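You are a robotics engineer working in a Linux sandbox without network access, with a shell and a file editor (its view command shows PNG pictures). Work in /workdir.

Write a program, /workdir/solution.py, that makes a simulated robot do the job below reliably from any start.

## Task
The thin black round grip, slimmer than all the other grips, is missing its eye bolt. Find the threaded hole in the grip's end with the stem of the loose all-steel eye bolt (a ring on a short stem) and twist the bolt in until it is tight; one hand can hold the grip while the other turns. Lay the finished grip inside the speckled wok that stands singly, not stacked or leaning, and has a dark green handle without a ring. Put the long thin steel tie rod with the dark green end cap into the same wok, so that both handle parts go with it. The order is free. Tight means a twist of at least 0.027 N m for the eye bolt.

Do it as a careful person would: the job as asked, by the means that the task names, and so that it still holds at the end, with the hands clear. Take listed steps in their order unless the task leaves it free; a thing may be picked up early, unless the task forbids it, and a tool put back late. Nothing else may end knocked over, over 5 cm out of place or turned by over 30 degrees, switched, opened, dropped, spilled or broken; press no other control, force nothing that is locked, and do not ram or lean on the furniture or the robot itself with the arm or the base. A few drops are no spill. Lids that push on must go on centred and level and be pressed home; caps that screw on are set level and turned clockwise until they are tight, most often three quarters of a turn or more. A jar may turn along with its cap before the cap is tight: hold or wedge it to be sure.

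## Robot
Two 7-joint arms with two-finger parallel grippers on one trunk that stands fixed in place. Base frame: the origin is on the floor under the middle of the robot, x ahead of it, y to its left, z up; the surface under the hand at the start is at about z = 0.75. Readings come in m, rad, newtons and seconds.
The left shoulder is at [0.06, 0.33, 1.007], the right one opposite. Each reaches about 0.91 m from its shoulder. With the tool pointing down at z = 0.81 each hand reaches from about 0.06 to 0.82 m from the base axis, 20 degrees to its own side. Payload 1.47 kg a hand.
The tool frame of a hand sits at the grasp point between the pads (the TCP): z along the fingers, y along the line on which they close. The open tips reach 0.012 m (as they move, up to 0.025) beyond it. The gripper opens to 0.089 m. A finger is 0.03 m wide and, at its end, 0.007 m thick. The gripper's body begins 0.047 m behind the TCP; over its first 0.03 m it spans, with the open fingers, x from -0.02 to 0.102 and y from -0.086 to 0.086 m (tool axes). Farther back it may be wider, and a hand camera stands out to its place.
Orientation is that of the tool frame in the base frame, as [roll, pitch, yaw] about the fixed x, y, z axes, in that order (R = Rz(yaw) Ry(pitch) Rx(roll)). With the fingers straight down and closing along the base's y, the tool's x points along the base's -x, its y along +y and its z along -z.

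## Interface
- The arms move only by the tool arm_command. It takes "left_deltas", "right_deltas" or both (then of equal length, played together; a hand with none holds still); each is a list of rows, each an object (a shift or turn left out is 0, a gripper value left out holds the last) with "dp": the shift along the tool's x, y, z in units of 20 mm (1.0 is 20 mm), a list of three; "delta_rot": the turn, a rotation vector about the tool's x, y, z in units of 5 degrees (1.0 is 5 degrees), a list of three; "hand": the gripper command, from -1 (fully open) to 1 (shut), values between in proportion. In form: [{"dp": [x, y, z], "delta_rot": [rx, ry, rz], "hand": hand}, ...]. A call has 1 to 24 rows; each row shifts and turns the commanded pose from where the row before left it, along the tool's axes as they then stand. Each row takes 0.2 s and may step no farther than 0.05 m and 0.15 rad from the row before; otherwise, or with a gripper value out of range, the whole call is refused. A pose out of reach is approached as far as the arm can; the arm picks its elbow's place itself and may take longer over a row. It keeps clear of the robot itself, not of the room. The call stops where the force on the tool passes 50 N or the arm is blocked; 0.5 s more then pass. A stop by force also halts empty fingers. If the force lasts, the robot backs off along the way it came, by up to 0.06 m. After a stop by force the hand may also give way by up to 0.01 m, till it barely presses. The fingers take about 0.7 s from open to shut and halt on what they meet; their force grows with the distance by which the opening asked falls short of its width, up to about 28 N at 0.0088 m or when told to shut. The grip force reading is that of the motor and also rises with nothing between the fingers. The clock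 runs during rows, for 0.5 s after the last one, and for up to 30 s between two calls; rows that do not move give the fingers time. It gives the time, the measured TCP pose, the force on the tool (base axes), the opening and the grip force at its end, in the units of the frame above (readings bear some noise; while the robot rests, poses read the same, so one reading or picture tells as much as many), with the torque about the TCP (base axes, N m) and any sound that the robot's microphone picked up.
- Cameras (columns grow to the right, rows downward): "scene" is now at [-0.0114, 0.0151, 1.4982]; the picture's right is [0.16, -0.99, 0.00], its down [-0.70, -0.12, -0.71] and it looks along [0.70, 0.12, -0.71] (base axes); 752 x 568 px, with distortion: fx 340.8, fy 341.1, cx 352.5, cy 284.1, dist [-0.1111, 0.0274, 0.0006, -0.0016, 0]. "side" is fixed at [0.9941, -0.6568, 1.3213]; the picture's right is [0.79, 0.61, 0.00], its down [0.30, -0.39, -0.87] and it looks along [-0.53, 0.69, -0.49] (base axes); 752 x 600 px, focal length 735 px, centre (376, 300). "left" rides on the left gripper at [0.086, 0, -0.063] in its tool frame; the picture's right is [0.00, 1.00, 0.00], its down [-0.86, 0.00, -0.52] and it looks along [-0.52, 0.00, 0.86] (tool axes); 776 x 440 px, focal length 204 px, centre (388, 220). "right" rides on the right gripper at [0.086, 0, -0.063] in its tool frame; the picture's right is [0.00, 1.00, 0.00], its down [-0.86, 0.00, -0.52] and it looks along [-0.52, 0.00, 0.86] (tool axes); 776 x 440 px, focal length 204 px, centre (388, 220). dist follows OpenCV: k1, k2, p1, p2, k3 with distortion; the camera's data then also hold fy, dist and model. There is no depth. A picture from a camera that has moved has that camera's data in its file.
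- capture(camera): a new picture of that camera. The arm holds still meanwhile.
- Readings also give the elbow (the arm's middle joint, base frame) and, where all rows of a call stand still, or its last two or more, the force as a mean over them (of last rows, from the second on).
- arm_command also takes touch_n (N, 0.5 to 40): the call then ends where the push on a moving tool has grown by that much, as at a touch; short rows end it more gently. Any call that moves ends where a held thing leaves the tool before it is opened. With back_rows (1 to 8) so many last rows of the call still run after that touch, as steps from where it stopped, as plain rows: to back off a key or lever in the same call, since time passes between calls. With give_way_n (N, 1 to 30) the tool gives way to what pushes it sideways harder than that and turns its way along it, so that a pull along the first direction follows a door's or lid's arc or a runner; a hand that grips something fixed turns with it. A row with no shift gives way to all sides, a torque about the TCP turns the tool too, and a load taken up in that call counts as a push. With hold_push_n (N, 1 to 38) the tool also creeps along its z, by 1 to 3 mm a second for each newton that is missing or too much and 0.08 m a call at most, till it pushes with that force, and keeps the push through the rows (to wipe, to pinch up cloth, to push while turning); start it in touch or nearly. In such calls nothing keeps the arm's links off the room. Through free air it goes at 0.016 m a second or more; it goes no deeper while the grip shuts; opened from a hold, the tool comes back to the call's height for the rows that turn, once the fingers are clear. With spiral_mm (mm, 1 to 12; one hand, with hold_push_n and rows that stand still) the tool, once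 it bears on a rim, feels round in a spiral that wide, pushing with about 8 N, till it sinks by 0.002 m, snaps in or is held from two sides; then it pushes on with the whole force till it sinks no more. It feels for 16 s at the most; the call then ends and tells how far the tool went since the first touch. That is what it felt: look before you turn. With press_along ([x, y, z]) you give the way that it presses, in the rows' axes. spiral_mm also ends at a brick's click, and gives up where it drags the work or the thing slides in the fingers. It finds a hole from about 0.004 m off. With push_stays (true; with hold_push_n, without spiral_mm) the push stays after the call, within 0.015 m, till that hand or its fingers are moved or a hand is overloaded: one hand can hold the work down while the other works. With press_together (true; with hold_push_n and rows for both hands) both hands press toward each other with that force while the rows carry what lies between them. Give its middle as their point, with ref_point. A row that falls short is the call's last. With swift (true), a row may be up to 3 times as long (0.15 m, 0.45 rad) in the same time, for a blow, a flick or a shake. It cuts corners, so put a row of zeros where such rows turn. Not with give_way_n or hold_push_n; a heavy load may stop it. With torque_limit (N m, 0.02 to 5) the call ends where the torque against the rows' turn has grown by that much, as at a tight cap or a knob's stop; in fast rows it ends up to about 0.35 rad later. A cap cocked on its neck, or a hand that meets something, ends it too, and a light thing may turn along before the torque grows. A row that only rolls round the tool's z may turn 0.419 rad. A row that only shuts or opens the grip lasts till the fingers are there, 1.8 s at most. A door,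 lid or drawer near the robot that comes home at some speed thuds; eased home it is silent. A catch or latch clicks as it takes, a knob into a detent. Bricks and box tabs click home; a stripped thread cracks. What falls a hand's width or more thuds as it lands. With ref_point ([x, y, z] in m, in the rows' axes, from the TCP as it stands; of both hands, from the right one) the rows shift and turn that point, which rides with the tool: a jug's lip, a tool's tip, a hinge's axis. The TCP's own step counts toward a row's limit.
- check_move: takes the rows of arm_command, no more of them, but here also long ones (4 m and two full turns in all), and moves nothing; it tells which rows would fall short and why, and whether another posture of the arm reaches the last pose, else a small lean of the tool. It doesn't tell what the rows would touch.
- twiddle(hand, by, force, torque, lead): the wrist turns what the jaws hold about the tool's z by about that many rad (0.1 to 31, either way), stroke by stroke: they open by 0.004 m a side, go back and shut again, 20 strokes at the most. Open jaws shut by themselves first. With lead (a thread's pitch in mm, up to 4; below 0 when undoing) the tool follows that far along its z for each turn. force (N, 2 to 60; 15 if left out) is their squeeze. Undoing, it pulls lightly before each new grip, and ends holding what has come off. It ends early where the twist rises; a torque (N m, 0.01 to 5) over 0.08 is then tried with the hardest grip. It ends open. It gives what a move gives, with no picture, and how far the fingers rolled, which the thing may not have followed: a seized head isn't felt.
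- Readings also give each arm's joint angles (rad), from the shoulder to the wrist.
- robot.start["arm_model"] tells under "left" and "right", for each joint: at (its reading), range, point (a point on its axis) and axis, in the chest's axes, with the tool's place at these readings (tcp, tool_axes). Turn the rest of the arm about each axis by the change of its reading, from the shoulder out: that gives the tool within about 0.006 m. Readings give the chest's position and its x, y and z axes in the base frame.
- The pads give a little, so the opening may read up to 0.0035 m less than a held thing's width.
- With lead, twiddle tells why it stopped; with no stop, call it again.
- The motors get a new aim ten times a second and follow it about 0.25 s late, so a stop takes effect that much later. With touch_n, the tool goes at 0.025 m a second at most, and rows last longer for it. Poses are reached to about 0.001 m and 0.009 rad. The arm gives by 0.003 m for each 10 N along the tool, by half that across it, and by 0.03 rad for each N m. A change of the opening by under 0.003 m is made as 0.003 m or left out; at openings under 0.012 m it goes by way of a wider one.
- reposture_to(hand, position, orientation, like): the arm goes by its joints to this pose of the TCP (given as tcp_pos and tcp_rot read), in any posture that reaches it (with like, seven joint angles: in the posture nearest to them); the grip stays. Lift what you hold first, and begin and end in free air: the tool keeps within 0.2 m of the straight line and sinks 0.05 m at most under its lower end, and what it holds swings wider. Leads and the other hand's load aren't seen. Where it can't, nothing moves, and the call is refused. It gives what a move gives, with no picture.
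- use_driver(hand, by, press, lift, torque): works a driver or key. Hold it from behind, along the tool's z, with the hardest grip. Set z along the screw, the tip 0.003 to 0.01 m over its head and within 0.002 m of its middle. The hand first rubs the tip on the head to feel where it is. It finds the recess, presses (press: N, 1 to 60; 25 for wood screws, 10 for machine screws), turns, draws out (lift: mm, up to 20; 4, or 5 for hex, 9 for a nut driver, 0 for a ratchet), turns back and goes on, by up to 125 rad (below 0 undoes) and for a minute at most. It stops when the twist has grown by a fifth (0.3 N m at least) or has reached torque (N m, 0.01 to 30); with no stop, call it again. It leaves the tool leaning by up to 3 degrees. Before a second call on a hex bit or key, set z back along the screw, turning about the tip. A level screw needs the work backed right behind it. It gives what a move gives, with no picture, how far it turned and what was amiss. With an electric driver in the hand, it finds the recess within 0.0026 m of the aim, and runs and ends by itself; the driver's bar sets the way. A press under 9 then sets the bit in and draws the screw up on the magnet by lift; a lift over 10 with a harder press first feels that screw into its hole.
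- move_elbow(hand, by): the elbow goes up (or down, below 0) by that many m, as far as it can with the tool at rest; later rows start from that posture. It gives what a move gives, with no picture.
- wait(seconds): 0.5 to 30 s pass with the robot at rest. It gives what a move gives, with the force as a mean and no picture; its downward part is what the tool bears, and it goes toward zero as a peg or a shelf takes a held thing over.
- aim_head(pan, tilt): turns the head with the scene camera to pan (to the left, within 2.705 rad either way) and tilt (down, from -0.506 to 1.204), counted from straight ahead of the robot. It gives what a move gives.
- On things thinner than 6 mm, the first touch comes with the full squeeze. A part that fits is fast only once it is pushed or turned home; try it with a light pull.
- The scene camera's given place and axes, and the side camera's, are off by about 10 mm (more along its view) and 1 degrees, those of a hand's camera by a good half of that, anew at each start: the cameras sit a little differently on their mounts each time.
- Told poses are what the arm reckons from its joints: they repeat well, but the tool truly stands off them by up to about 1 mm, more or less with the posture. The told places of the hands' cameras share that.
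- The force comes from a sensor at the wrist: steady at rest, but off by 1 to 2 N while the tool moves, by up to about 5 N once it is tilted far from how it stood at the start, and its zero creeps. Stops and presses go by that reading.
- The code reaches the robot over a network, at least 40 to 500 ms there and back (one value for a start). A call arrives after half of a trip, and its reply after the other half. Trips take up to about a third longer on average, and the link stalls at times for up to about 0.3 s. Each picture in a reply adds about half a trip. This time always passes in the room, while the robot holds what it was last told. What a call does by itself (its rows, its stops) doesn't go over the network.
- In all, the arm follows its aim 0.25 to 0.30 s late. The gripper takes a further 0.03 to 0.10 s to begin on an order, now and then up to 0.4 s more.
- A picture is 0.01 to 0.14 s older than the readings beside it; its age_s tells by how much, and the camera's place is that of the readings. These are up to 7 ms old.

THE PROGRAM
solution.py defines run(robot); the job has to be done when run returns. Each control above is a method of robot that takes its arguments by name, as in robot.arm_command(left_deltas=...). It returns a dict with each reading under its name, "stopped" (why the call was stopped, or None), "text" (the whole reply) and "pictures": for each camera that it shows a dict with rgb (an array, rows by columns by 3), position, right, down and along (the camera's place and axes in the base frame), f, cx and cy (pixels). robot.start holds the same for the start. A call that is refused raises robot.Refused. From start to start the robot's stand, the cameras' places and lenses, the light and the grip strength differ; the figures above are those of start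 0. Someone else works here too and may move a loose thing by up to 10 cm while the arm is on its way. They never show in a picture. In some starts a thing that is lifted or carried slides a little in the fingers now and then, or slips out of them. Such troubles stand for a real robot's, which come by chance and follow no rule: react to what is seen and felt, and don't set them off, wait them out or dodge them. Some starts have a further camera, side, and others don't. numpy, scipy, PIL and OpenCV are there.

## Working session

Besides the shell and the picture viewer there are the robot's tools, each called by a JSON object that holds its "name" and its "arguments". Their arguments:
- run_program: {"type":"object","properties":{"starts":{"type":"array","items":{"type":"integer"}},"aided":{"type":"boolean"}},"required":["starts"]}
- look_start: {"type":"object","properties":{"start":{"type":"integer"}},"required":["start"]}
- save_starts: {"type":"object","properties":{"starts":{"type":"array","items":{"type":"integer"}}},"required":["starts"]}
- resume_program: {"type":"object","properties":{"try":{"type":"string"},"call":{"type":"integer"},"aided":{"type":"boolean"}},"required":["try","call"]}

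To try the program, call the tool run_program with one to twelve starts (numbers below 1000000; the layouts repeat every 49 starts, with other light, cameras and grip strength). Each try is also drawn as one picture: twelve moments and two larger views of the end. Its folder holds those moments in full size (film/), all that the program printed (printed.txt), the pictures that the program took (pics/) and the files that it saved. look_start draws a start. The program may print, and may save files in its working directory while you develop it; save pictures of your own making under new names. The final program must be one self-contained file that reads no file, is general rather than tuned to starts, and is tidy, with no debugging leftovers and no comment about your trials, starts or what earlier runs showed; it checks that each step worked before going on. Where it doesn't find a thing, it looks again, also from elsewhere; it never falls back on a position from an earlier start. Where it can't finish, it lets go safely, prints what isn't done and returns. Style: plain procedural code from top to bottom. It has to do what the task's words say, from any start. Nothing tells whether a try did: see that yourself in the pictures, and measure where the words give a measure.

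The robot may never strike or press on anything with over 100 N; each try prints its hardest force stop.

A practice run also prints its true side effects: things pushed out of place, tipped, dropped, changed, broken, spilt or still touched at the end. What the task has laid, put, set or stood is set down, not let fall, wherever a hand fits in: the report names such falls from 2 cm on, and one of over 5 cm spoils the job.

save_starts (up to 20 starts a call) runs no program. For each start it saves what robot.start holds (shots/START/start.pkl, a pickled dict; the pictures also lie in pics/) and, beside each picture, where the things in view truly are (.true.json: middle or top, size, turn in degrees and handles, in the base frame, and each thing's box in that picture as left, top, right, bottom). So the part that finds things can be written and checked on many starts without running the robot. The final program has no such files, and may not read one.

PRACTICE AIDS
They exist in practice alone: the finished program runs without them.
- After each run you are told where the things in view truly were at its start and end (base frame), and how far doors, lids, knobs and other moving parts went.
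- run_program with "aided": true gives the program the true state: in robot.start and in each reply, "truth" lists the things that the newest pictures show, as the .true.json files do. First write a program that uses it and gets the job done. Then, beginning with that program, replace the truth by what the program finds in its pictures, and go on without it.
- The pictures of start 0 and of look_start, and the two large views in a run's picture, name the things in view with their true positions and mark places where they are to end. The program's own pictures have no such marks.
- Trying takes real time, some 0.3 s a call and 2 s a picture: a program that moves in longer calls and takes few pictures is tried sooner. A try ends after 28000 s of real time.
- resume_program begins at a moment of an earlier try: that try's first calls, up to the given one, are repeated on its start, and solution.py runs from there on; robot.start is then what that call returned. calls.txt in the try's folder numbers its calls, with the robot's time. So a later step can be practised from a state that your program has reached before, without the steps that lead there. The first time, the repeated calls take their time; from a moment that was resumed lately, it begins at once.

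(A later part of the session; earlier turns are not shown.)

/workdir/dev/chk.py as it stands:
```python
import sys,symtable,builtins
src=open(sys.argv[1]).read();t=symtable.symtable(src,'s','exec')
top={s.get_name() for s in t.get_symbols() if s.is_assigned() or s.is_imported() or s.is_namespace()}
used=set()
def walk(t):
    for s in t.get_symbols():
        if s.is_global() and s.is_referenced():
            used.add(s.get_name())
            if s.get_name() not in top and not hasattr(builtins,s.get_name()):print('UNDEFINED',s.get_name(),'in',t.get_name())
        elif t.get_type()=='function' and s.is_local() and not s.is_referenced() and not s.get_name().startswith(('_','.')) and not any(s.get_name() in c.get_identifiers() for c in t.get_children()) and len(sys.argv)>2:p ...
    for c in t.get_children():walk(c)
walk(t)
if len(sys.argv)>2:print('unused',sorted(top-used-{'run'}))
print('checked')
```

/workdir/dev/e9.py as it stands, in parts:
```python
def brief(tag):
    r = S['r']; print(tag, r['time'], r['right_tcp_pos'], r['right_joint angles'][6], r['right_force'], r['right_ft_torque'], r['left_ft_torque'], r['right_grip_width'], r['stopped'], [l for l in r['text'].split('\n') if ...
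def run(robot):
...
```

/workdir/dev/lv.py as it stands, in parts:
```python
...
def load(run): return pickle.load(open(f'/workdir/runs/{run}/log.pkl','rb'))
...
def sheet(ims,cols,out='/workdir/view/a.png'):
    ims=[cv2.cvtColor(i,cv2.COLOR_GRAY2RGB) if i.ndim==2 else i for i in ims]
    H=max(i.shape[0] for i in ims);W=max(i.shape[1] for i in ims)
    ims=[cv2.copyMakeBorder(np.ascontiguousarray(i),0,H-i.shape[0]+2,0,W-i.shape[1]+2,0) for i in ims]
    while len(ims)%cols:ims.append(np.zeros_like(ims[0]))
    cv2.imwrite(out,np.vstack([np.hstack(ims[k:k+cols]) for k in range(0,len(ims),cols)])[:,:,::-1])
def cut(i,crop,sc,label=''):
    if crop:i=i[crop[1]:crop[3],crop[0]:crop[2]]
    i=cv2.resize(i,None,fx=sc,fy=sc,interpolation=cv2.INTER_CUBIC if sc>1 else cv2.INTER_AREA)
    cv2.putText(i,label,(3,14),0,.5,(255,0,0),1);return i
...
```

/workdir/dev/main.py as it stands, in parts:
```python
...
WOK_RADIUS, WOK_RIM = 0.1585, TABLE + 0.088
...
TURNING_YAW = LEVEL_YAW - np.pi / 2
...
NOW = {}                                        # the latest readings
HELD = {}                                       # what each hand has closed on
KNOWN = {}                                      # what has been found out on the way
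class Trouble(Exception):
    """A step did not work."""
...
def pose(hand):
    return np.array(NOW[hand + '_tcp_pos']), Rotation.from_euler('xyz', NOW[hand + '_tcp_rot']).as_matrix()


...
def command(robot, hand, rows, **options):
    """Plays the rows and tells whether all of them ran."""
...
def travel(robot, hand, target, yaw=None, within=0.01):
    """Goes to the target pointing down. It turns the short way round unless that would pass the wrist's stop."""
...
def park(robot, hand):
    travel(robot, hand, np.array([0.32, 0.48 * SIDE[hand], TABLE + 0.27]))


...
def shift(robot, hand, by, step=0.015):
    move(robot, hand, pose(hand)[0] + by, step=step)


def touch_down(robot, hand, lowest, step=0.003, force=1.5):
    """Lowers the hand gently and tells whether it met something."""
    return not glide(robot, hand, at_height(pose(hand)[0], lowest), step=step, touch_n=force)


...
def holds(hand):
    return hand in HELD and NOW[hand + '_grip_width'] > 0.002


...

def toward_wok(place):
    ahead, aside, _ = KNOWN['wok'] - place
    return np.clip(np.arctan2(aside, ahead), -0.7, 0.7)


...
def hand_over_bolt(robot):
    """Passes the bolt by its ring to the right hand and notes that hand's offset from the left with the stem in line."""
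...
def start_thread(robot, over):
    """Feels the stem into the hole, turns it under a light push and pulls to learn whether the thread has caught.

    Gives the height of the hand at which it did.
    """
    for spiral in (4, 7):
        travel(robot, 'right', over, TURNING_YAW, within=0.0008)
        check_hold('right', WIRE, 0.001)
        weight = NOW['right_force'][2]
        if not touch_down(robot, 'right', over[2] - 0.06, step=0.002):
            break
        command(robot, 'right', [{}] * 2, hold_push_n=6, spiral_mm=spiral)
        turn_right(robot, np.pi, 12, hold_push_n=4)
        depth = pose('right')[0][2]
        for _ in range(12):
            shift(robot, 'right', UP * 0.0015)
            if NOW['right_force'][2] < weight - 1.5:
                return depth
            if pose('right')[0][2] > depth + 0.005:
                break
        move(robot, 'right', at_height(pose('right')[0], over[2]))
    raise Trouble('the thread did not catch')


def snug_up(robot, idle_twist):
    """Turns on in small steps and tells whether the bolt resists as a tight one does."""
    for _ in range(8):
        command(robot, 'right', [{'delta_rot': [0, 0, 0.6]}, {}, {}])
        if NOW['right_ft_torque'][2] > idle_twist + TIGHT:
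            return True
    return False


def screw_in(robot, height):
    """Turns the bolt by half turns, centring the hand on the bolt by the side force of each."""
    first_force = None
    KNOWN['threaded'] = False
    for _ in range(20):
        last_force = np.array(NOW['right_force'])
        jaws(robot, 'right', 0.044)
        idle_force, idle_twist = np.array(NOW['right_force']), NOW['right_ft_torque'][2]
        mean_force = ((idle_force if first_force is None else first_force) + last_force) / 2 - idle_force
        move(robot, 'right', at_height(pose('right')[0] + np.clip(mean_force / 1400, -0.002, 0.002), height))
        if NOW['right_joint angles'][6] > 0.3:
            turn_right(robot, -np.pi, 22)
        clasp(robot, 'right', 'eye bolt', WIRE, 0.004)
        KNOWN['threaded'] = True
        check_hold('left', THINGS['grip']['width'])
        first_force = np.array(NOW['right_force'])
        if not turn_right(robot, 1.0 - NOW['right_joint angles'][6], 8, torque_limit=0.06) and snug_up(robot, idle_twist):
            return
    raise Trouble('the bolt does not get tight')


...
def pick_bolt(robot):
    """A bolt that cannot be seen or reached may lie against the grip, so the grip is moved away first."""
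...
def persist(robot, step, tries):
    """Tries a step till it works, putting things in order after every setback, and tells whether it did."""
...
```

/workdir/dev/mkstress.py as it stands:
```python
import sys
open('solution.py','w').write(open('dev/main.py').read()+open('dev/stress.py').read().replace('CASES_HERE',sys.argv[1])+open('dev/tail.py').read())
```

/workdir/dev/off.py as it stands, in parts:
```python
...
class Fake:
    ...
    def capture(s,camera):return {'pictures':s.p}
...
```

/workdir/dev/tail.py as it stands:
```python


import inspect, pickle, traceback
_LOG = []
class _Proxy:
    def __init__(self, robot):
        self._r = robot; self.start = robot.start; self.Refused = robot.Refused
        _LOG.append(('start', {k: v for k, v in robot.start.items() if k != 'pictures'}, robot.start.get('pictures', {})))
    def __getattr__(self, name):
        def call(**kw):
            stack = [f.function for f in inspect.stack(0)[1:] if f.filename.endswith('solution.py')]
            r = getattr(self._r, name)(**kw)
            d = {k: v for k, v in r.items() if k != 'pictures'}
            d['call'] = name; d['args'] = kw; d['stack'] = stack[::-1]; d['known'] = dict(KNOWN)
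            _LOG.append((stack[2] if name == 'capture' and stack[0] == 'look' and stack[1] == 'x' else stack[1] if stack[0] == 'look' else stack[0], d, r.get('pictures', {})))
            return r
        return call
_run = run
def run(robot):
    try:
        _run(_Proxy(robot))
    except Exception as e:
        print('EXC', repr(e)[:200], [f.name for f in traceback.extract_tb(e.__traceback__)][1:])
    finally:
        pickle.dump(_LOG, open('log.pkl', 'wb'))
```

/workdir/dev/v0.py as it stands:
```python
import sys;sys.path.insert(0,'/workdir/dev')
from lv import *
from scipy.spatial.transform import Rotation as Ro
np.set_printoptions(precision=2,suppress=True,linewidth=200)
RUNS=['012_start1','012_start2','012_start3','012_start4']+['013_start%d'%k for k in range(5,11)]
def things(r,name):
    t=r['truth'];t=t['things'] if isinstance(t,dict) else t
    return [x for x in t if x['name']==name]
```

View /workdir/view/a.png

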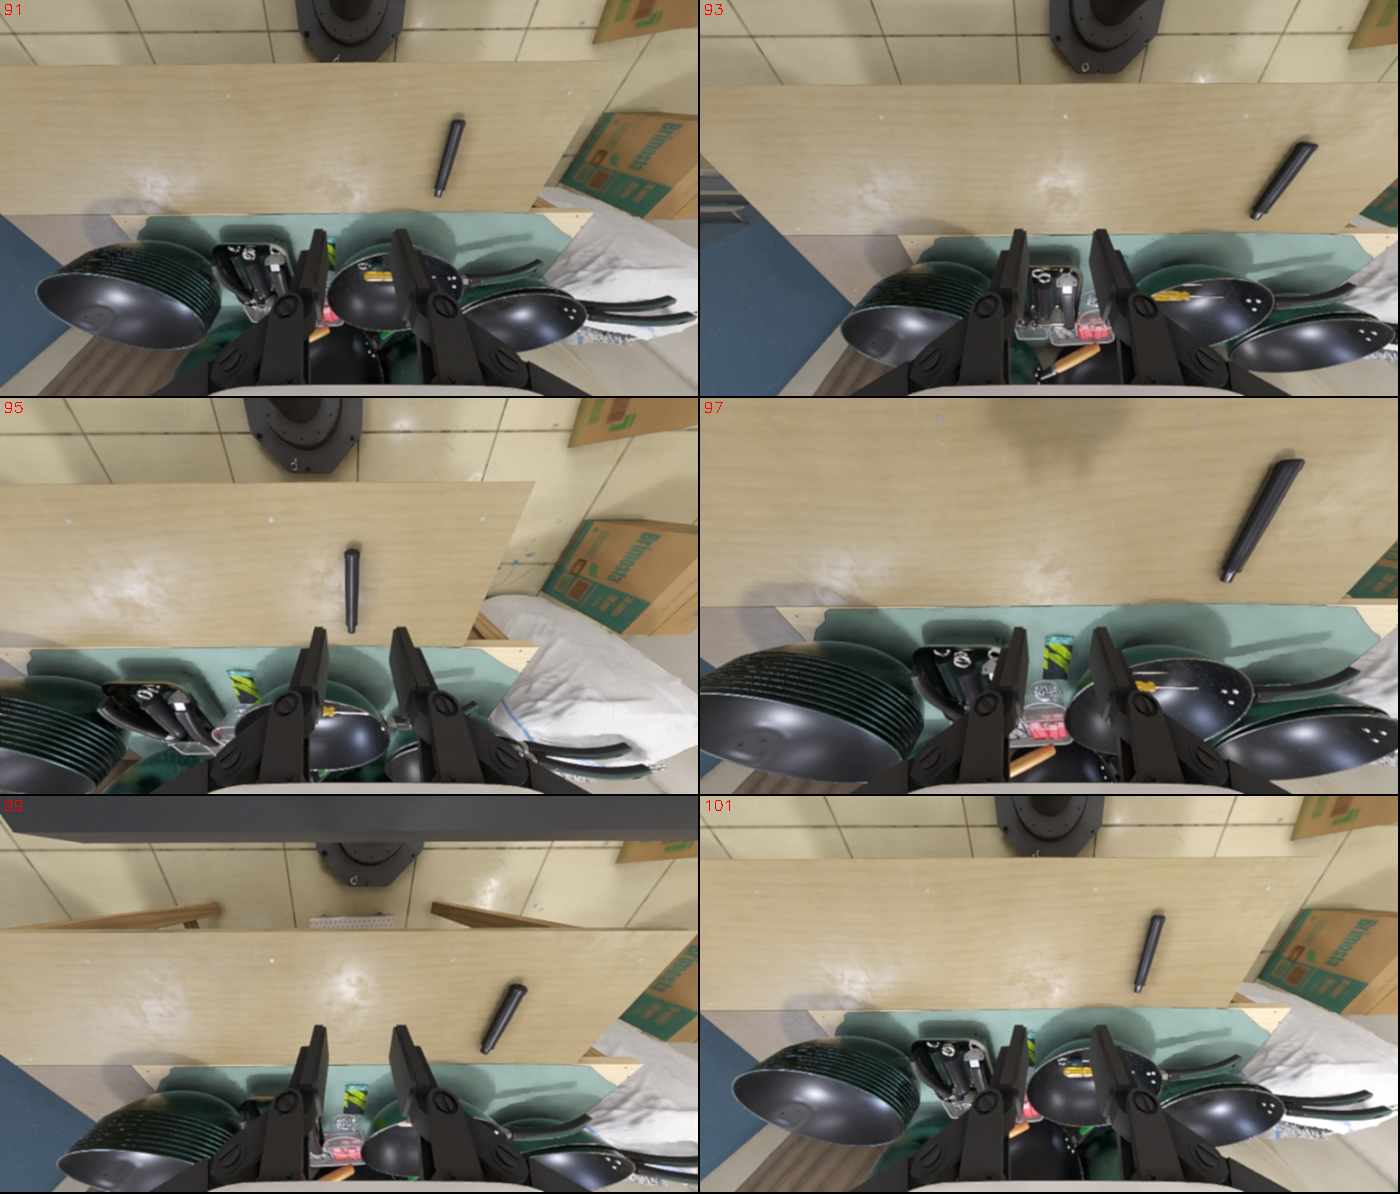

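```bash
cd /workdir && python3 - <<'E'
import sys;sys.path.insert(0,'dev')
from lv import *
L=load('027_start86')
ims=[cut(p['left']['rgb'],None,0.9,str(i)) for i,(t,r,p) in enumerate(L) if i>278 and 'left' in p][:6]
sheet(ims,2)
E
python3 dev/tr.py 027_start86 277 312 | cut -c1-200; python3 dev/tr.py 027_start82 160 170 | cut -c1-260
```

```text
277 544.5 run>persist>fit_bolt>hand_over>shift>move r 469.0 -34.5 952.1 F[0.2 0.3 0. ] Tz0.01 w4.3 q-2.57  
278 546.1 run>persist>fit_bolt>pick>search>make_room>travel>move r 452.6 -204.9 866.6 F[-0.1  0.9  0.3] Tz0.01 w0.0 q-2.48 row 6 (right hand): the held thing left the tool; t ['heard: thud']
279 547.1 run>persist>recover>make_room>travel>move r 451.6 -241.0 859.7 F[0.3 0.2 0.4] Tz0.01 w0.0 q-2.46  
280 549.3 run>persist>recover>park>travel>move r 319.9 -478.5 1021.9 F[0.5 0.6 0. ] Tz0.01 w0.0 q-2.10  
281 553.0 run>persist>fit_bolt>pick_bolt>pick>search>travel>move l 473.1 -19.2 875.0 F[0.7 0.1 0.2] Tz0.00 w60.0 q-2.06  
282 554.6 run>persist>fit_bolt>pick_bolt>pick>search>travel>move l 389.6 -0.2 1030.3 F[0.7 0.9 0.6] Tz0.01 w60.0 q-2.51  
283 run>persist>fit_bolt>pick_bolt>pick>search>look capture
284 562.6 run>persist>fit_bolt>pick_bolt>pick>park>travel>move l 319.1 480.1 1020.2 F[0.8 0.1 0.2] Tz0.00 w60.0 q-2.88  
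285 563.8 run>persist>fit_bolt>pick_bolt>pick>grasp>jaws r 320.3 -478.5 1021.8 F[0.3 0.4 0.3] Tz0.01 w60.0 q-2.11  
286 567.9 run>persist>fit_bolt>pick_bolt>pick>grasp>approach>travel>move r 473.4 -319.1 950.5 F[0.  0.5 0. ] Tz0.01 w60.0 q0.26  
287 571.9 run>persist>fit_bolt>pick_bolt>pick>grasp>approach>travel>move r 627.5 -159.6 880.4 F[0.6 0.1 0.2] Tz0.00 w60.0 q2.48  
288 run>persist>fit_bolt>pick_bolt>pick>grasp>approach>look capture
289 574.7 run>persist>fit_bolt>pick_bolt>pick>grasp>jaws r 627.0 -159.3 880.1 F[0.4 0.3 0.2] Tz0.01 w55.2 q2.48  
290 575.6 run>persist>fit_bolt>pick_bolt>pick>grasp>move r 614.8 -167.8 875.7 F[0.3 0.1 0.1] Tz0.00 w55.2 q2.47  
291 581.1 run>persist>fit_bolt>pick_bolt>pick>grasp>touch_dow r 615.0 -167.6 827.2 F[0.  0.3 0.1] Tz0.00 w55.2 q2.43  
292 583.1 run>persist>fit_bolt>pick_bolt>pick>grasp>touch_dow r 614.8 -167.9 816.6 F[-0.2  0.6  0.5] Tz0.01 w55.2 q2.42 row 7 (right hand): the force on the tool changed b 
293 584.7 run>persist>fit_bolt>pick_bolt>pick>grasp>shift>move r 614.6 -167.4 876.8 F[0.2 0.3 0.1] Tz0.01 w55.2 q2.46  
294 587.9 run>persist>fit_bolt>pick_bolt>pick>search>make_room>travel>move r 560.6 -184.9 871.7 F[ 0.3  0.4 -0.1] Tz0.02 w55.2 q0.76  
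295 591.4 run>persist>fit_bolt>pick_bolt>pick>search>make_room>travel>move r 505.9 -202.0 866.3 F[0.2 0.2 0.1] Tz0.01 w55.2 q-0.99  
296 594.6 run>persist>fit_bolt>pick_bolt>pick>search>make_room>travel>move r 452.3 -220.1 859.9 F[0.4 0.1 0.2] Tz0.02 w55.2 q-2.71  
297 598.0 run>persist>fit_bolt>pick_bolt>pick>search>travel>move l 389.9 -0.1 1029.6 F[0.8 0.2 0.4] Tz0.02 w60.0 q-2.50  
298 run>persist>fit_bolt>pick_bolt>pick>search>look capture
299 600.8 run>persist>fit_bolt>pick_bolt>pick>grasp>jaws l 389.8 0.1 1029.4 F[0.5 0.  0.2] Tz0.01 w60.0 q-2.50  
300 602.9 run>persist>fit_bolt>pick_bolt>pick>grasp>approach>travel>move l 511.0 187.2 880.6 F[ 0.9 -0.3  0.2] Tz0.01 w60.0 q-2.62  
301 run>persist>fit_bolt>pick_bolt>pick>grasp>approach>look capture
302 606.3 run>persist>fit_bolt>pick_bolt>pick>grasp>approach>travel>move l 446.9 183.0 810.1 F[0.7 0.  0.4] Tz0.02 w60.0 q-2.54  
303 run>persist>fit_bolt>pick_bolt>pick>grasp>approach>look capture
304 609.8 run>persist>fit_bolt>pick_bolt>pick>grasp>jaws l 447.2 183.1 810.4 F[0.7 0.1 0.4] Tz0.02 w42.8 q-2.54  
305 610.6 run>persist>fit_bolt>pick_bolt>pick>grasp>move l 447.1 182.3 804.4 F[ 0.8 -0.1  0.4] Tz0.01 w42.8 q-2.53  
306 611.5 run>persist>fit_bolt>pick_bolt>pick>grasp>move l 447.2 182.2 805.7 F[ 0.7 -0.3  0.3] Tz0.01 w42.8 q-2.53  
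307 615.9 run>persist>fit_bolt>pick_bolt>pick>grasp>touch_dow l 447.4 181.6 774.0 F[0.9 0.  0.5] Tz0.01 w42.8 q-2.41 row 19 (left hand): the force on the tool changed b 
308 616.7 run>persist>fit_bolt>pick_bolt>pick>grasp>shift>move l 446.7 182.3 776.7 F[0.8 0.1 0.4] Tz0.01 w42.8 q-2.42  
309 617.7 run>persist>fit_bolt>pick_bolt>pick>grasp>clasp>jaws l 446.8 182.1 776.7 F[ 0.9 -0.2  0.4] Tz0.01 w22.1 q-2.42  
310 619.4 run>persist>fit_bolt>pick_bolt>pick>grasp>shift>move l 447.0 182.1 817.1 F[ 0.4  0.  -0.4] Tz0.01 w22.1 q-2.59  
311 622.6 run>persist>fit_bolt>pick_bolt>set_down>travel>move l 447.9 62.7 859.6 F[ 0.8  0.1 -0.3] Tz0.01 w22.1 q-2.28  
312 628.0 run>persist>fit_bolt>pick_bolt>set_down>touch_dow l 447.8 63.0 787.4 F[ 0.6 -0.2 -0.4] Tz0.00 w22.1 q-2.13  
160 358.3 run>persist>fit_bolt>hand_over>shift>move r 457.4 -35.4 951.3 F[0.8 0.3 0.1] Tz0.01 w4.4 q-2.30  
161 360.3 run>persist>fit_bolt>pick>search>make_room>travel>move r 440.5 -220.3 859.3 F[0.2 0.3 0. ] Tz0.01 w4.4 q-2.76  
162 364.3 run>persist>fit_bolt>pick>search>travel>move l 460.7 -20.2 874.5 F[ 0.3 -0.3  0.1] Tz0.00 w59.6 q-2.31  
163 366.3 run>persist>fit_bolt>pick>search>travel>move l 389.1 -0.7 1030.0 F[0.5 0.3 0.3] Tz0.01 w59.6 q-2.37  
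164 run>persist>fit_bolt>pick>search>look capture
165 370.0 run>persist>fit_bolt>pick>grasp>jaws l 389.6 -0.4 1029.8 F[ 0.2 -0.2  0. ] Tz0.00 w59.6 q-2.37  
166 371.4 run>persist>fit_bolt>pick>grasp>approach>make_room>travel>move r 440.1 -325.7 860.5 F[0.2 0.6 1.3] Tz0.01 w0.0 q-2.75  
167 372.6 run>persist>fit_bolt>pick>grasp>approach>travel>move l 394.0 -11.0 1014.2 F[0.8 0.1 0. ] Tz0.00 w59.2 q-2.34 row 1 (right hand): the held thing left the tool; t 
168 375.6 run>persist>recover>park>travel>move r 320.7 -480.2 1020.0 F[0.5 0.4 0.4] Tz0.00 w0.0 q-2.63  
169 376.9 run>persist>fit_bolt>pick_bolt>pick>search>travel>move l 389.6 0.3 1030.0 F[ 0.4 -0.1  0.3] Tz-0.01 w59.6 q-2.38  
170 run>persist>fit_bolt>pick_bolt>pick>search>look capture
```

View /workdir/view/a.png

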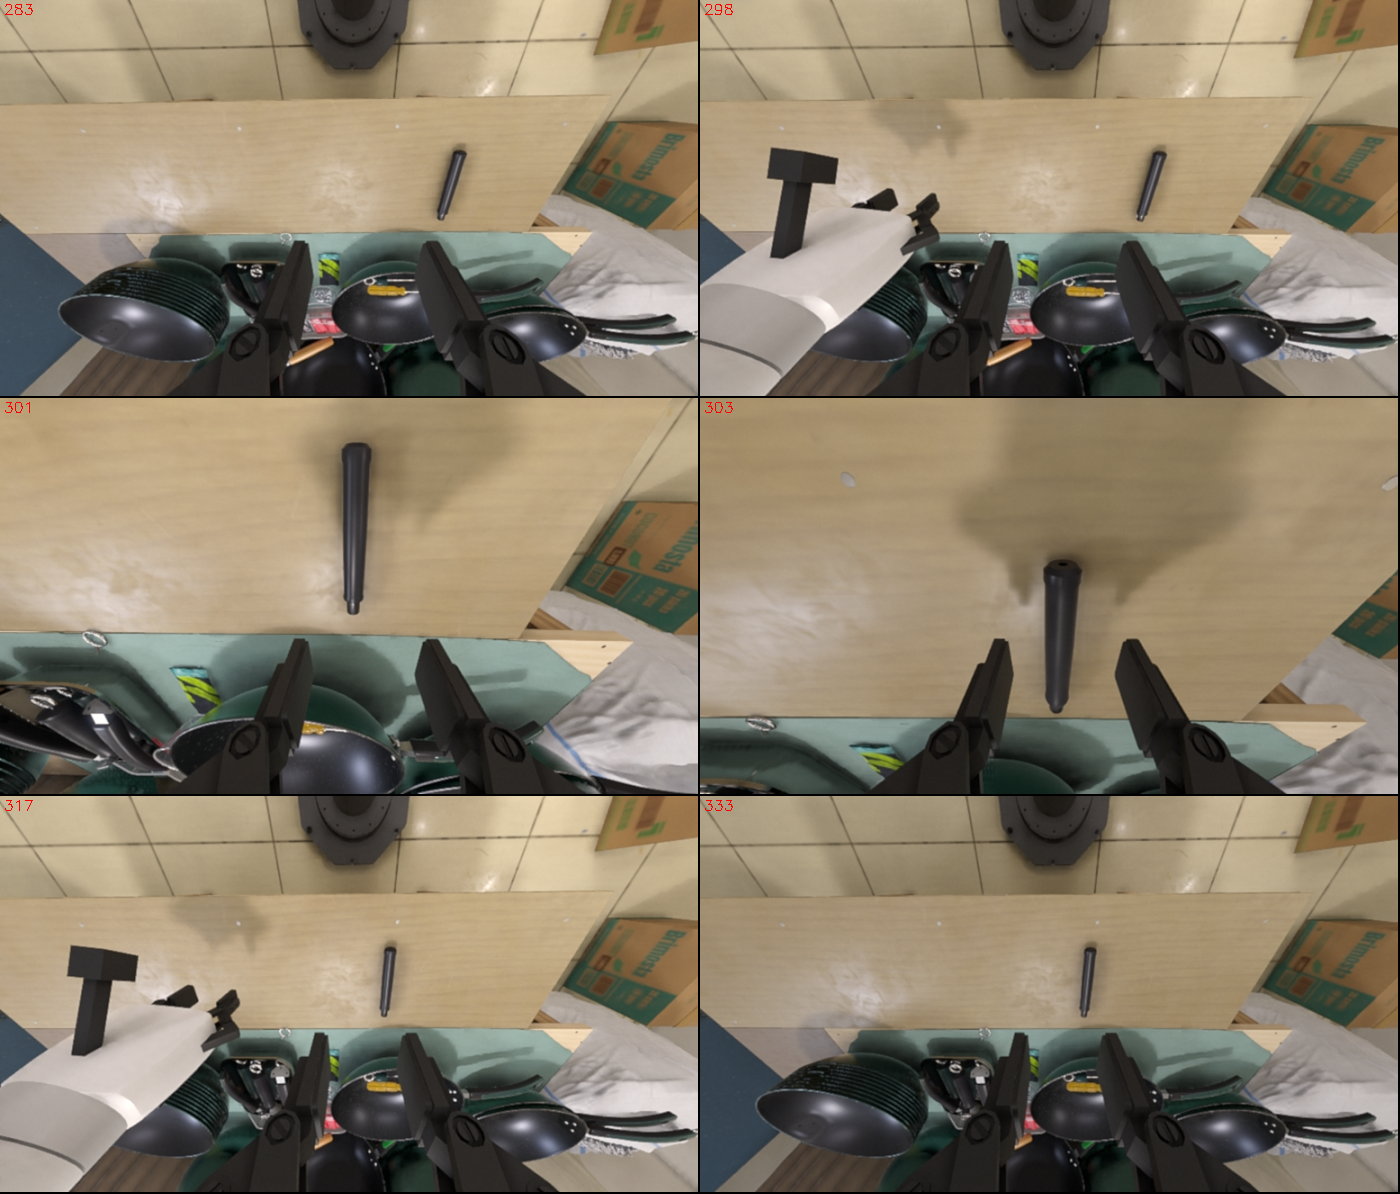

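```bash
cd /workdir && python3 - <<'E'
import sys;sys.path.insert(0,'dev')
from lv import *
L=load('027_start86')
for i,(t,r,p) in enumerate(L):
    if i>280 and 'touch_down' in r['stack'] and 'right_deltas' in r['args']:
        print(i,np.round(r['right_tcp_pos'],3),np.round(r['right_tcp_rot'],2),r['right_force'],r['right_ft_torque'],np.round(r['right_joint angles'],2),r['right_elbow'],r['stopped'])
print(L[292][1]['text'])
ims=[cut(p['right']['rgb'],None,1.2,str(i)) for i,(t,r,p) in enumerate(L) if i>278 and 'right' in p][:1]
import os
fs=sorted(os.listdir('runs/027_start86/film'));print(fs)
sheet(ims,2)
E
```

```text
291 [ 0.615 -0.168  0.827] [ 3.14  0.   -2.44] [0.0, 0.3, 0.1] [-0.03, -0.01, 0.0] [-2.31 -0.62  2.49  1.74  0.46  0.94  2.43] [0.2216, -0.2001, 1.2202] None
292 [ 0.615 -0.168  0.817] [ 3.14  0.   -2.44] [-0.2, 0.6, 0.5] [-0.08, 0.02, 0.01] [-2.31 -0.64  2.49  1.74  0.48  0.92  2.42] [0.225, -0.1969, 1.2159] stopped in row 7 (right hand): the force on the tool changed by as much as was asked; the commanded pose now lies on the row's line, as far along as the tool got
327 [ 0.615 -0.168  0.828] [ 3.14  0.01 -2.44] [0.0, 0.5, 0.4] [-0.08, -0.01, 0.0] [-2.01 -0.88  2.04  1.7   0.87  1.13  2.2 ] [0.2051, -0.132, 1.1761] None
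328 [ 0.615 -0.168  0.816] [ 3.14  0.01 -2.44] [-0.2, 0.6, 0.8] [-0.06, 0.02, 0.01] [-2.02 -0.9   2.05  1.71  0.89  1.11  2.19] [0.207, -0.13, 1.1709] stopped in row 8 (right hand): the force on the tool changed by as much as was asked; the commanded pose now lies on the row's line, as far along as the tool got
341 [ 0.616 -0.168  0.828] [ 3.14 -0.   -2.44] [0.1, 0.3, 0.4] [-0.04, 0.01, 0.0] [-0.24  0.61  0.62  1.73 -0.42  0.94  3.  ] [0.265, -0.3478, 1.2218] None
342 [ 0.615 -0.168  0.817] [ 3.14 -0.   -2.44] [-0.6, 0.6, 1.2] [-0.07, 0.0, 0.0] [-0.23  0.63  0.61  1.74 -0.44  0.92  3.  ] [0.269, -0.3481, 1.2179] stopped in row 8 (right hand): the force on the tool changed by as much as was asked; the commanded pose now lies on the row's line, as far along as the tool got
377 [ 0.615 -0.168  0.827] [-3.14 -0.   -2.44] [0.5, 0.4, 0.5] [-0.05, 0.06, 0.02] [-0.2   0.6   0.57  1.74 -0.4   0.93  2.98] [0.2629, -0.3419, 1.2239] None
378 [ 0.615 -0.168  0.817] [-3.14 -0.   -2.44] [-0.1, 0.4, 0.4] [-0.07, 0.01, 0.01] [-0.19  0.62  0.56  1.74 -0.41  0.91  2.98] [0.2671, -0.3409, 1.221] stopped in row 7 (right hand): the force on the tool changed by as much as was asked; the commanded pose now lies on the row's line, as far along as the tool got
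392 [ 0.615 -0.169  0.827] [-3.14 -0.   -2.44] [-0.1, 0.7, 0.9] [-0.1, -0.02, 0.01] [-0.2   0.6   0.57  1.74 -0.39  0.92  2.98] [0.2629, -0.3419, 1.224] None
393 [ 0.615 -0.168  0.817] [-3.14 -0.   -2.44] [-0.5, 0.4, 0.8] [-0.05, 0.01, 0.01] [-0.19  0.61  0.56  1.74 -0.4   0.9   2.98] [0.2661, -0.3411, 1.221] stopped in row 7 (right hand): the force on the tool changed by as much as was asked; the commanded pose now lies on the row's line, as far along as the tool got
427 [ 0.615 -0.167  0.829] [ 3.14  0.   -2.44] [0.1, 0.5, 0.4] [-0.07, 0.0, 0.01] [-0.18  0.59  0.55  1.74 -0.37  0.92  2.96] [0.2611, -0.339, 1.2259] None
428 [ 0.615 -0.166  0.817] [ 3.14  0.   -2.44] [-0.4, 0.1, 0.7] [-0.01, -0.02, 0.01] [-0.19  0.61  0.56  1.74 -0.4   0.9   2.98] [0.267, -0.3411, 1.2211] stopped in row 8 (right hand): the force on the tool changed by as much as was asked; the commanded pose now lies on the row's line, as far along as the tool got
441 [ 0.615 -0.167  0.827] [ 3.14  0.   -2.44] [0.1, 0.3, 0.4] [-0.04, 0.01, 0.02] [-0.18  0.59  0.55  1.74 -0.38  0.92  2.97] [0.2622, -0.339, 1.225] None
442 [ 0.614 -0.168  0.816] [-3.14  0.   -2.44] [0.0, 0.2, 0.3] [-0.04, -0.01, 0.01] [-0.17  0.61  0.54  1.75 -0.39  0.89  2.98] [0.265, -0.339, 1.2222] stopped in row 7 (right hand): the force on the tool changed by as much as was asked; the commanded pose now lies on the row's line, as far along as the tool got
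475 [ 0.615 -0.168  0.826] [-3.14 -0.   -2.44] [0.0, 0.3, 0.4] [-0.04, -0.01, 0.02] [-0.14  0.58  0.5   1.74 -0.34  0.91  2.94] [0.2608, -0.3319, 1.2269] None
476 [ 0.615 -0.168  0.816] [-3.14 -0.   -2.44] [-0.4, 0.3, 0.7] [-0.07, -0.01, 0.01] [-0.13  0.59  0.48  1.75 -0.35  0.89  2.95] [0.264, -0.332, 1.2238] stopped in row 7 (right hand): the force on the tool changed by as much as was asked; the commanded pose now lies on the row's line, as far along as the tool got
490 [ 0.614 -0.168  0.827] [ 3.14  0.   -2.44] [0.1, 0.4, 0.5] [-0.07, 0.01, 0.02] [-0.12  0.56  0.47  1.75 -0.31  0.9   2.93] [0.258, -0.3301, 1.2289] None
491 [ 0.614 -0.168  0.816] [-3.14  0.   -2.44] [0.3, 1.0, 1.8] [-0.09, -0.06, 0.03] [-0.13  0.59  0.49  1.76 -0.34  0.88  2.95] [0.263, -0.3329, 1.2251] stopped in row 8 (right hand): the force on the tool changed by as much as was asked; the commanded pose now lies on the row's line, as far along as the tool got
525 [ 0.615 -0.169  0.827] [-3.14 -0.   -2.44] [0.2, 0.1, 0.4] [-0.02, 0.02, 0.02] [-0.13  0.57  0.48  1.74 -0.33  0.91  2.94] [0.26, -0.331, 1.2279] None
526 [ 0.615 -0.168  0.817] [-3.14 -0.   -2.44] [-0.1, 0.3, 0.6] [-0.04, 0.02, 0.01] [-0.12  0.59  0.47  1.75 -0.34  0.88  2.95] [0.263, -0.3302, 1.2249] stopped in row 7 (right hand): the force on the tool changed by as much as was asked; the commanded pose now lies on the row's line, as far along as the tool got
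539 [ 0.614 -0.168  0.827] [ 3.14  0.   -2.44] [0.2, 0.3, 0.5] [-0.05, 0.01, 0.02] [-0.11  0.56  0.46  1.75 -0.31  0.9   2.92] [0.2581, -0.328, 1.2291] None
540 [ 0.614 -0.168  0.816] [ 3.14  0.   -2.44] [0.0, 0.3, 0.6] [-0.04, 0.02, 0.02] [-0.1   0.58  0.45  1.76 -0.31  0.87  2.93] [0.2622, -0.327, 1.226] stopped in row 7 (right hand): the force on the tool changed by as much as was asked; the commanded pose now lies on the row's line, as far along as the tool got
573 [ 0.615 -0.168  0.827] [-3.14  0.   -2.44] [0.2, 0.4, 0.5] [-0.06, 0.0, 0.02] [-0.07  0.56  0.41  1.75 -0.27  0.89  2.9 ] [0.2559, -0.323, 1.231] None
574 [ 0.614 -0.168  0.816] [-3.14  0.   -2.44] [-0.1, 0.6, 0.6] [-0.08, -0.01, 0.02] [-0.06  0.57  0.4   1.76 -0.28  0.86  2.9 ] [0.26, -0.322, 1.2279] stopped in row 8 (right hand): the force on the tool changed by as much as was asked; the commanded pose now lies on the row's line, as far along as the tool got
time: 583.1
left_tcp_pos: [0.3194, 0.4793, 1.0204]
left_tcp_rot: [3.14, -0.003, -2.22]
left_force: [0.8, 0.2, 0.3]
left_ft_torque: [-0.04, 0.1, 0.01]
left_grip_width: 0.06
left_finger_force: 0.2
left_joint angles: [-0.806, -0.635, 0.222, 2.433, 0.133, 1.337, -2.88]
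left_elbow: [-0.023, 0.226, 1.2731]
right_tcp_pos: [0.6148, -0.1679, 0.8166]
right_tcp_rot: [3.14, 0.0, -2.44]
right_force: [-0.2, 0.6, 0.5]
right_ft_torque: [-0.08, 0.02, 0.01]
right_grip_width: 0.0552
right_finger_force: 0.1
right_joint angles: [-2.311, -0.642, 2.492, 1.742, 0.475, 0.922, 2.423]
right_elbow: [0.225, -0.1969, 1.2159]
right joints allow a turn about the tool's z of: [0.873, -5.76]
chest position: [-0.0, -0.0001, 1.0071]
chest axes: [[1.0, 0.0, 0.0], [0.0, 1.0, 0.0], [0.0, 0.0, 1.0]]
head pan, tilt: [-0.106, 0.752]
stopped in row 7 (right hand): the force on the tool changed by as much as was asked; the commanded pose now lies on the row's line, as far along as the tool got
['00_0s.png', '01_38s.png', '02_93s.png', '03_138s.png', '04_223s.png', '05_314s.png', '06_478s.png', '07_662s.png', '08_816s.png', '09_953s.png', '10_1180s.png', '11_1313s.png']
```

View /workdir/view/a.png

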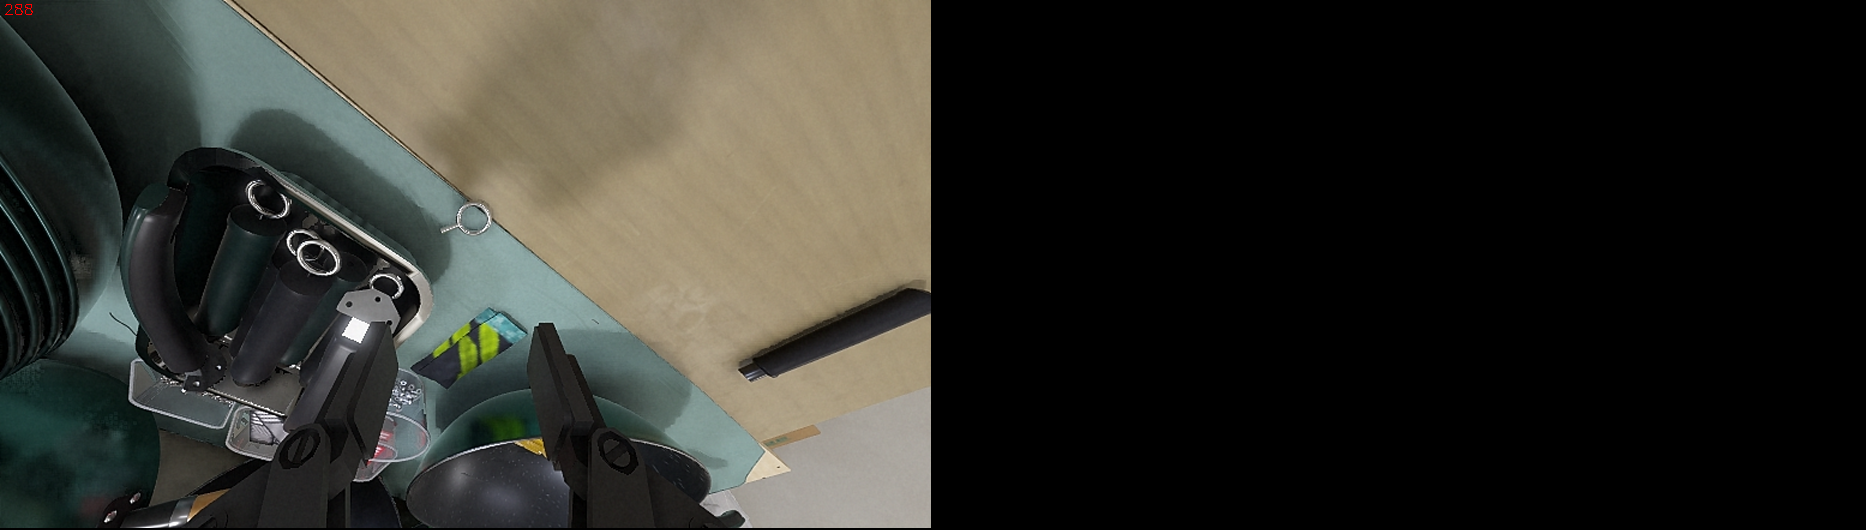

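View /workdir/runs/027_start86/film.png

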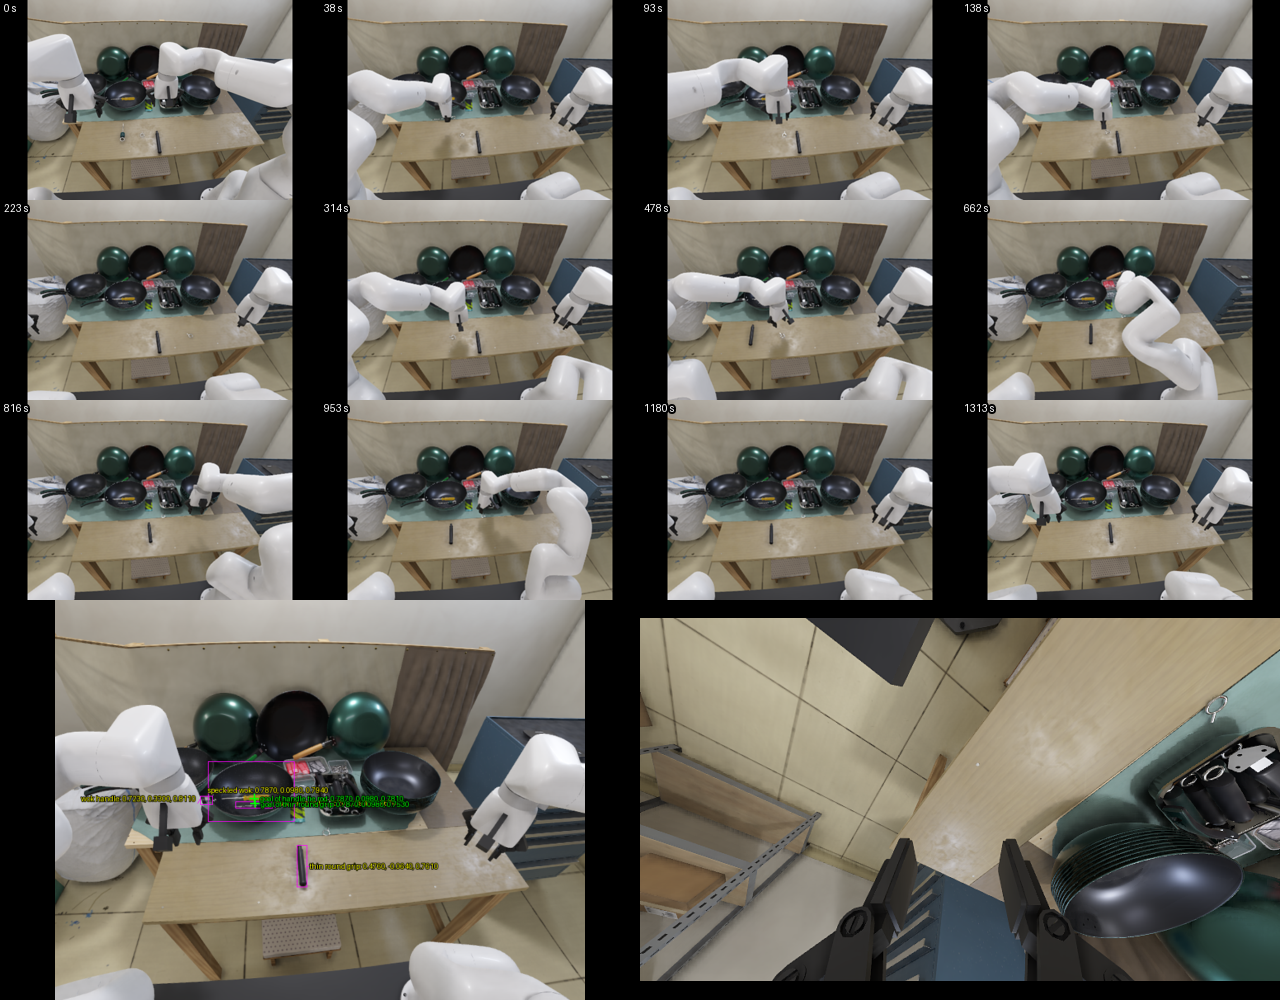

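```bash
cd /workdir && python3 - <<'E'
s=open('dev/main.py').read()
def rep(a,b):
    global s
    assert s.count(a)==1,a
    s=s.replace(a,b)
rep('''def toward_wok(place):
    ahead, aside, _ = KNOWN['wok'] - place
    return np.clip(np.arctan2(aside, ahead), -0.7, 0.7)
''','''def toward_clutter(place):
    """The heading to what is most in the way: the wok if it is near, else the things along the table's back."""
    ahead, aside, _ = KNOWN['wok'] - place
    return np.clip(np.arctan2(aside, ahead), -0.7, 0.7) if np.hypot(ahead, aside) < WOK_RADIUS + 0.1 else 0
''')
s=s.replace('toward_wok(','toward_clutter(')
open('dev/main.py','w').write(s)
E
python3 dev/chk.py dev/main.py u; cat dev/mkstress.py | head -60
cat > dev/drop.py <<'E'


def bolt_truth(robot):
    r = robot.capture(camera='left')
    c = [t['centre'] for t in (r.get('truth') or []) if t['name'] == 'eye bolt' and t['centre'][2] < 0.762]
    return np.array(c[0]) if c else None


def run(robot):
    NOW.update(robot.start)
    KNOWN.update(setback=False, threaded=False, chances=0)
    persist(robot, get_ready, 2)
    rng = np.random.default_rng(int(robot.start['left_tcp_pos'][0] * 1e6))
    out = []
    for n in range(12):
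        def fetch(robot):
            KNOWN['chances'] = 0
            pick_bolt(robot)
            hand_over_bolt(robot)
        if not persist(robot, fetch, 6):
            print('LOST')
            break
        try:
            turned = n % 2
            x, z = KNOWN['table'][0], rng.uniform(0.9, 1.01)
            shift(robot, 'right', np.array([0, -0.08, 0]))
            travel(robot, 'right', np.array([x, -0.30, z]), TURNING_YAW - turned * np.radians(80))
            if not holds('right'):
                raise Trouble('slipped')
            axes = pose('right')[1]
            v = rng.uniform(0.02, 0.04)
            rows = [{'dp': (axes.T @ np.array([0, v, 0]) / 0.02).tolist()} for _ in range(4)]
            rows[2]['hand'] = 0.3
            command(robot, 'right', rows)
            HELD.pop('right')
            park(robot, 'right')
            travel(robot, 'left', np.array([0.39, -0.1, 1.03]))
            c = bolt_truth(robot)
            out.append('%s z%.0f %s' % ('AB'[turned], z * 1e3, 'none' if c is None else '%+.0f %+.0f' % ((c[0] - x) * 1e3, (c[1] + 0.3 - 2 * v) * 1e3)))
        except Trouble as t:
            KNOWN['setback'] = True
    print('DROPS', ' | '.join(out))
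E
python3 - <<'E'
import pickle
L=pickle.load(open('/workdir/runs/024_start42/log.pkl','rb'))
print([t for t in L[0][1]['truth'] if 'bolt' in str(t)][:1])
E
cat dev/main.py dev/drop.py dev/tail.py > solution.py
```

```text
unused []
checked
import sys
open('solution.py','w').write(open('dev/main.py').read()+open('dev/stress.py').read().replace('CASES_HERE',sys.argv[1])+open('dev/tail.py').read())
[{'name': 'eye bolt', 'centre': [0.369, -0.01, 0.752], 'size': [0.031, 0.006, 0.043], 'yaw': -90.0, 'tilt': 90, 'foot_top_z': [0.749, 0.755]}]
```

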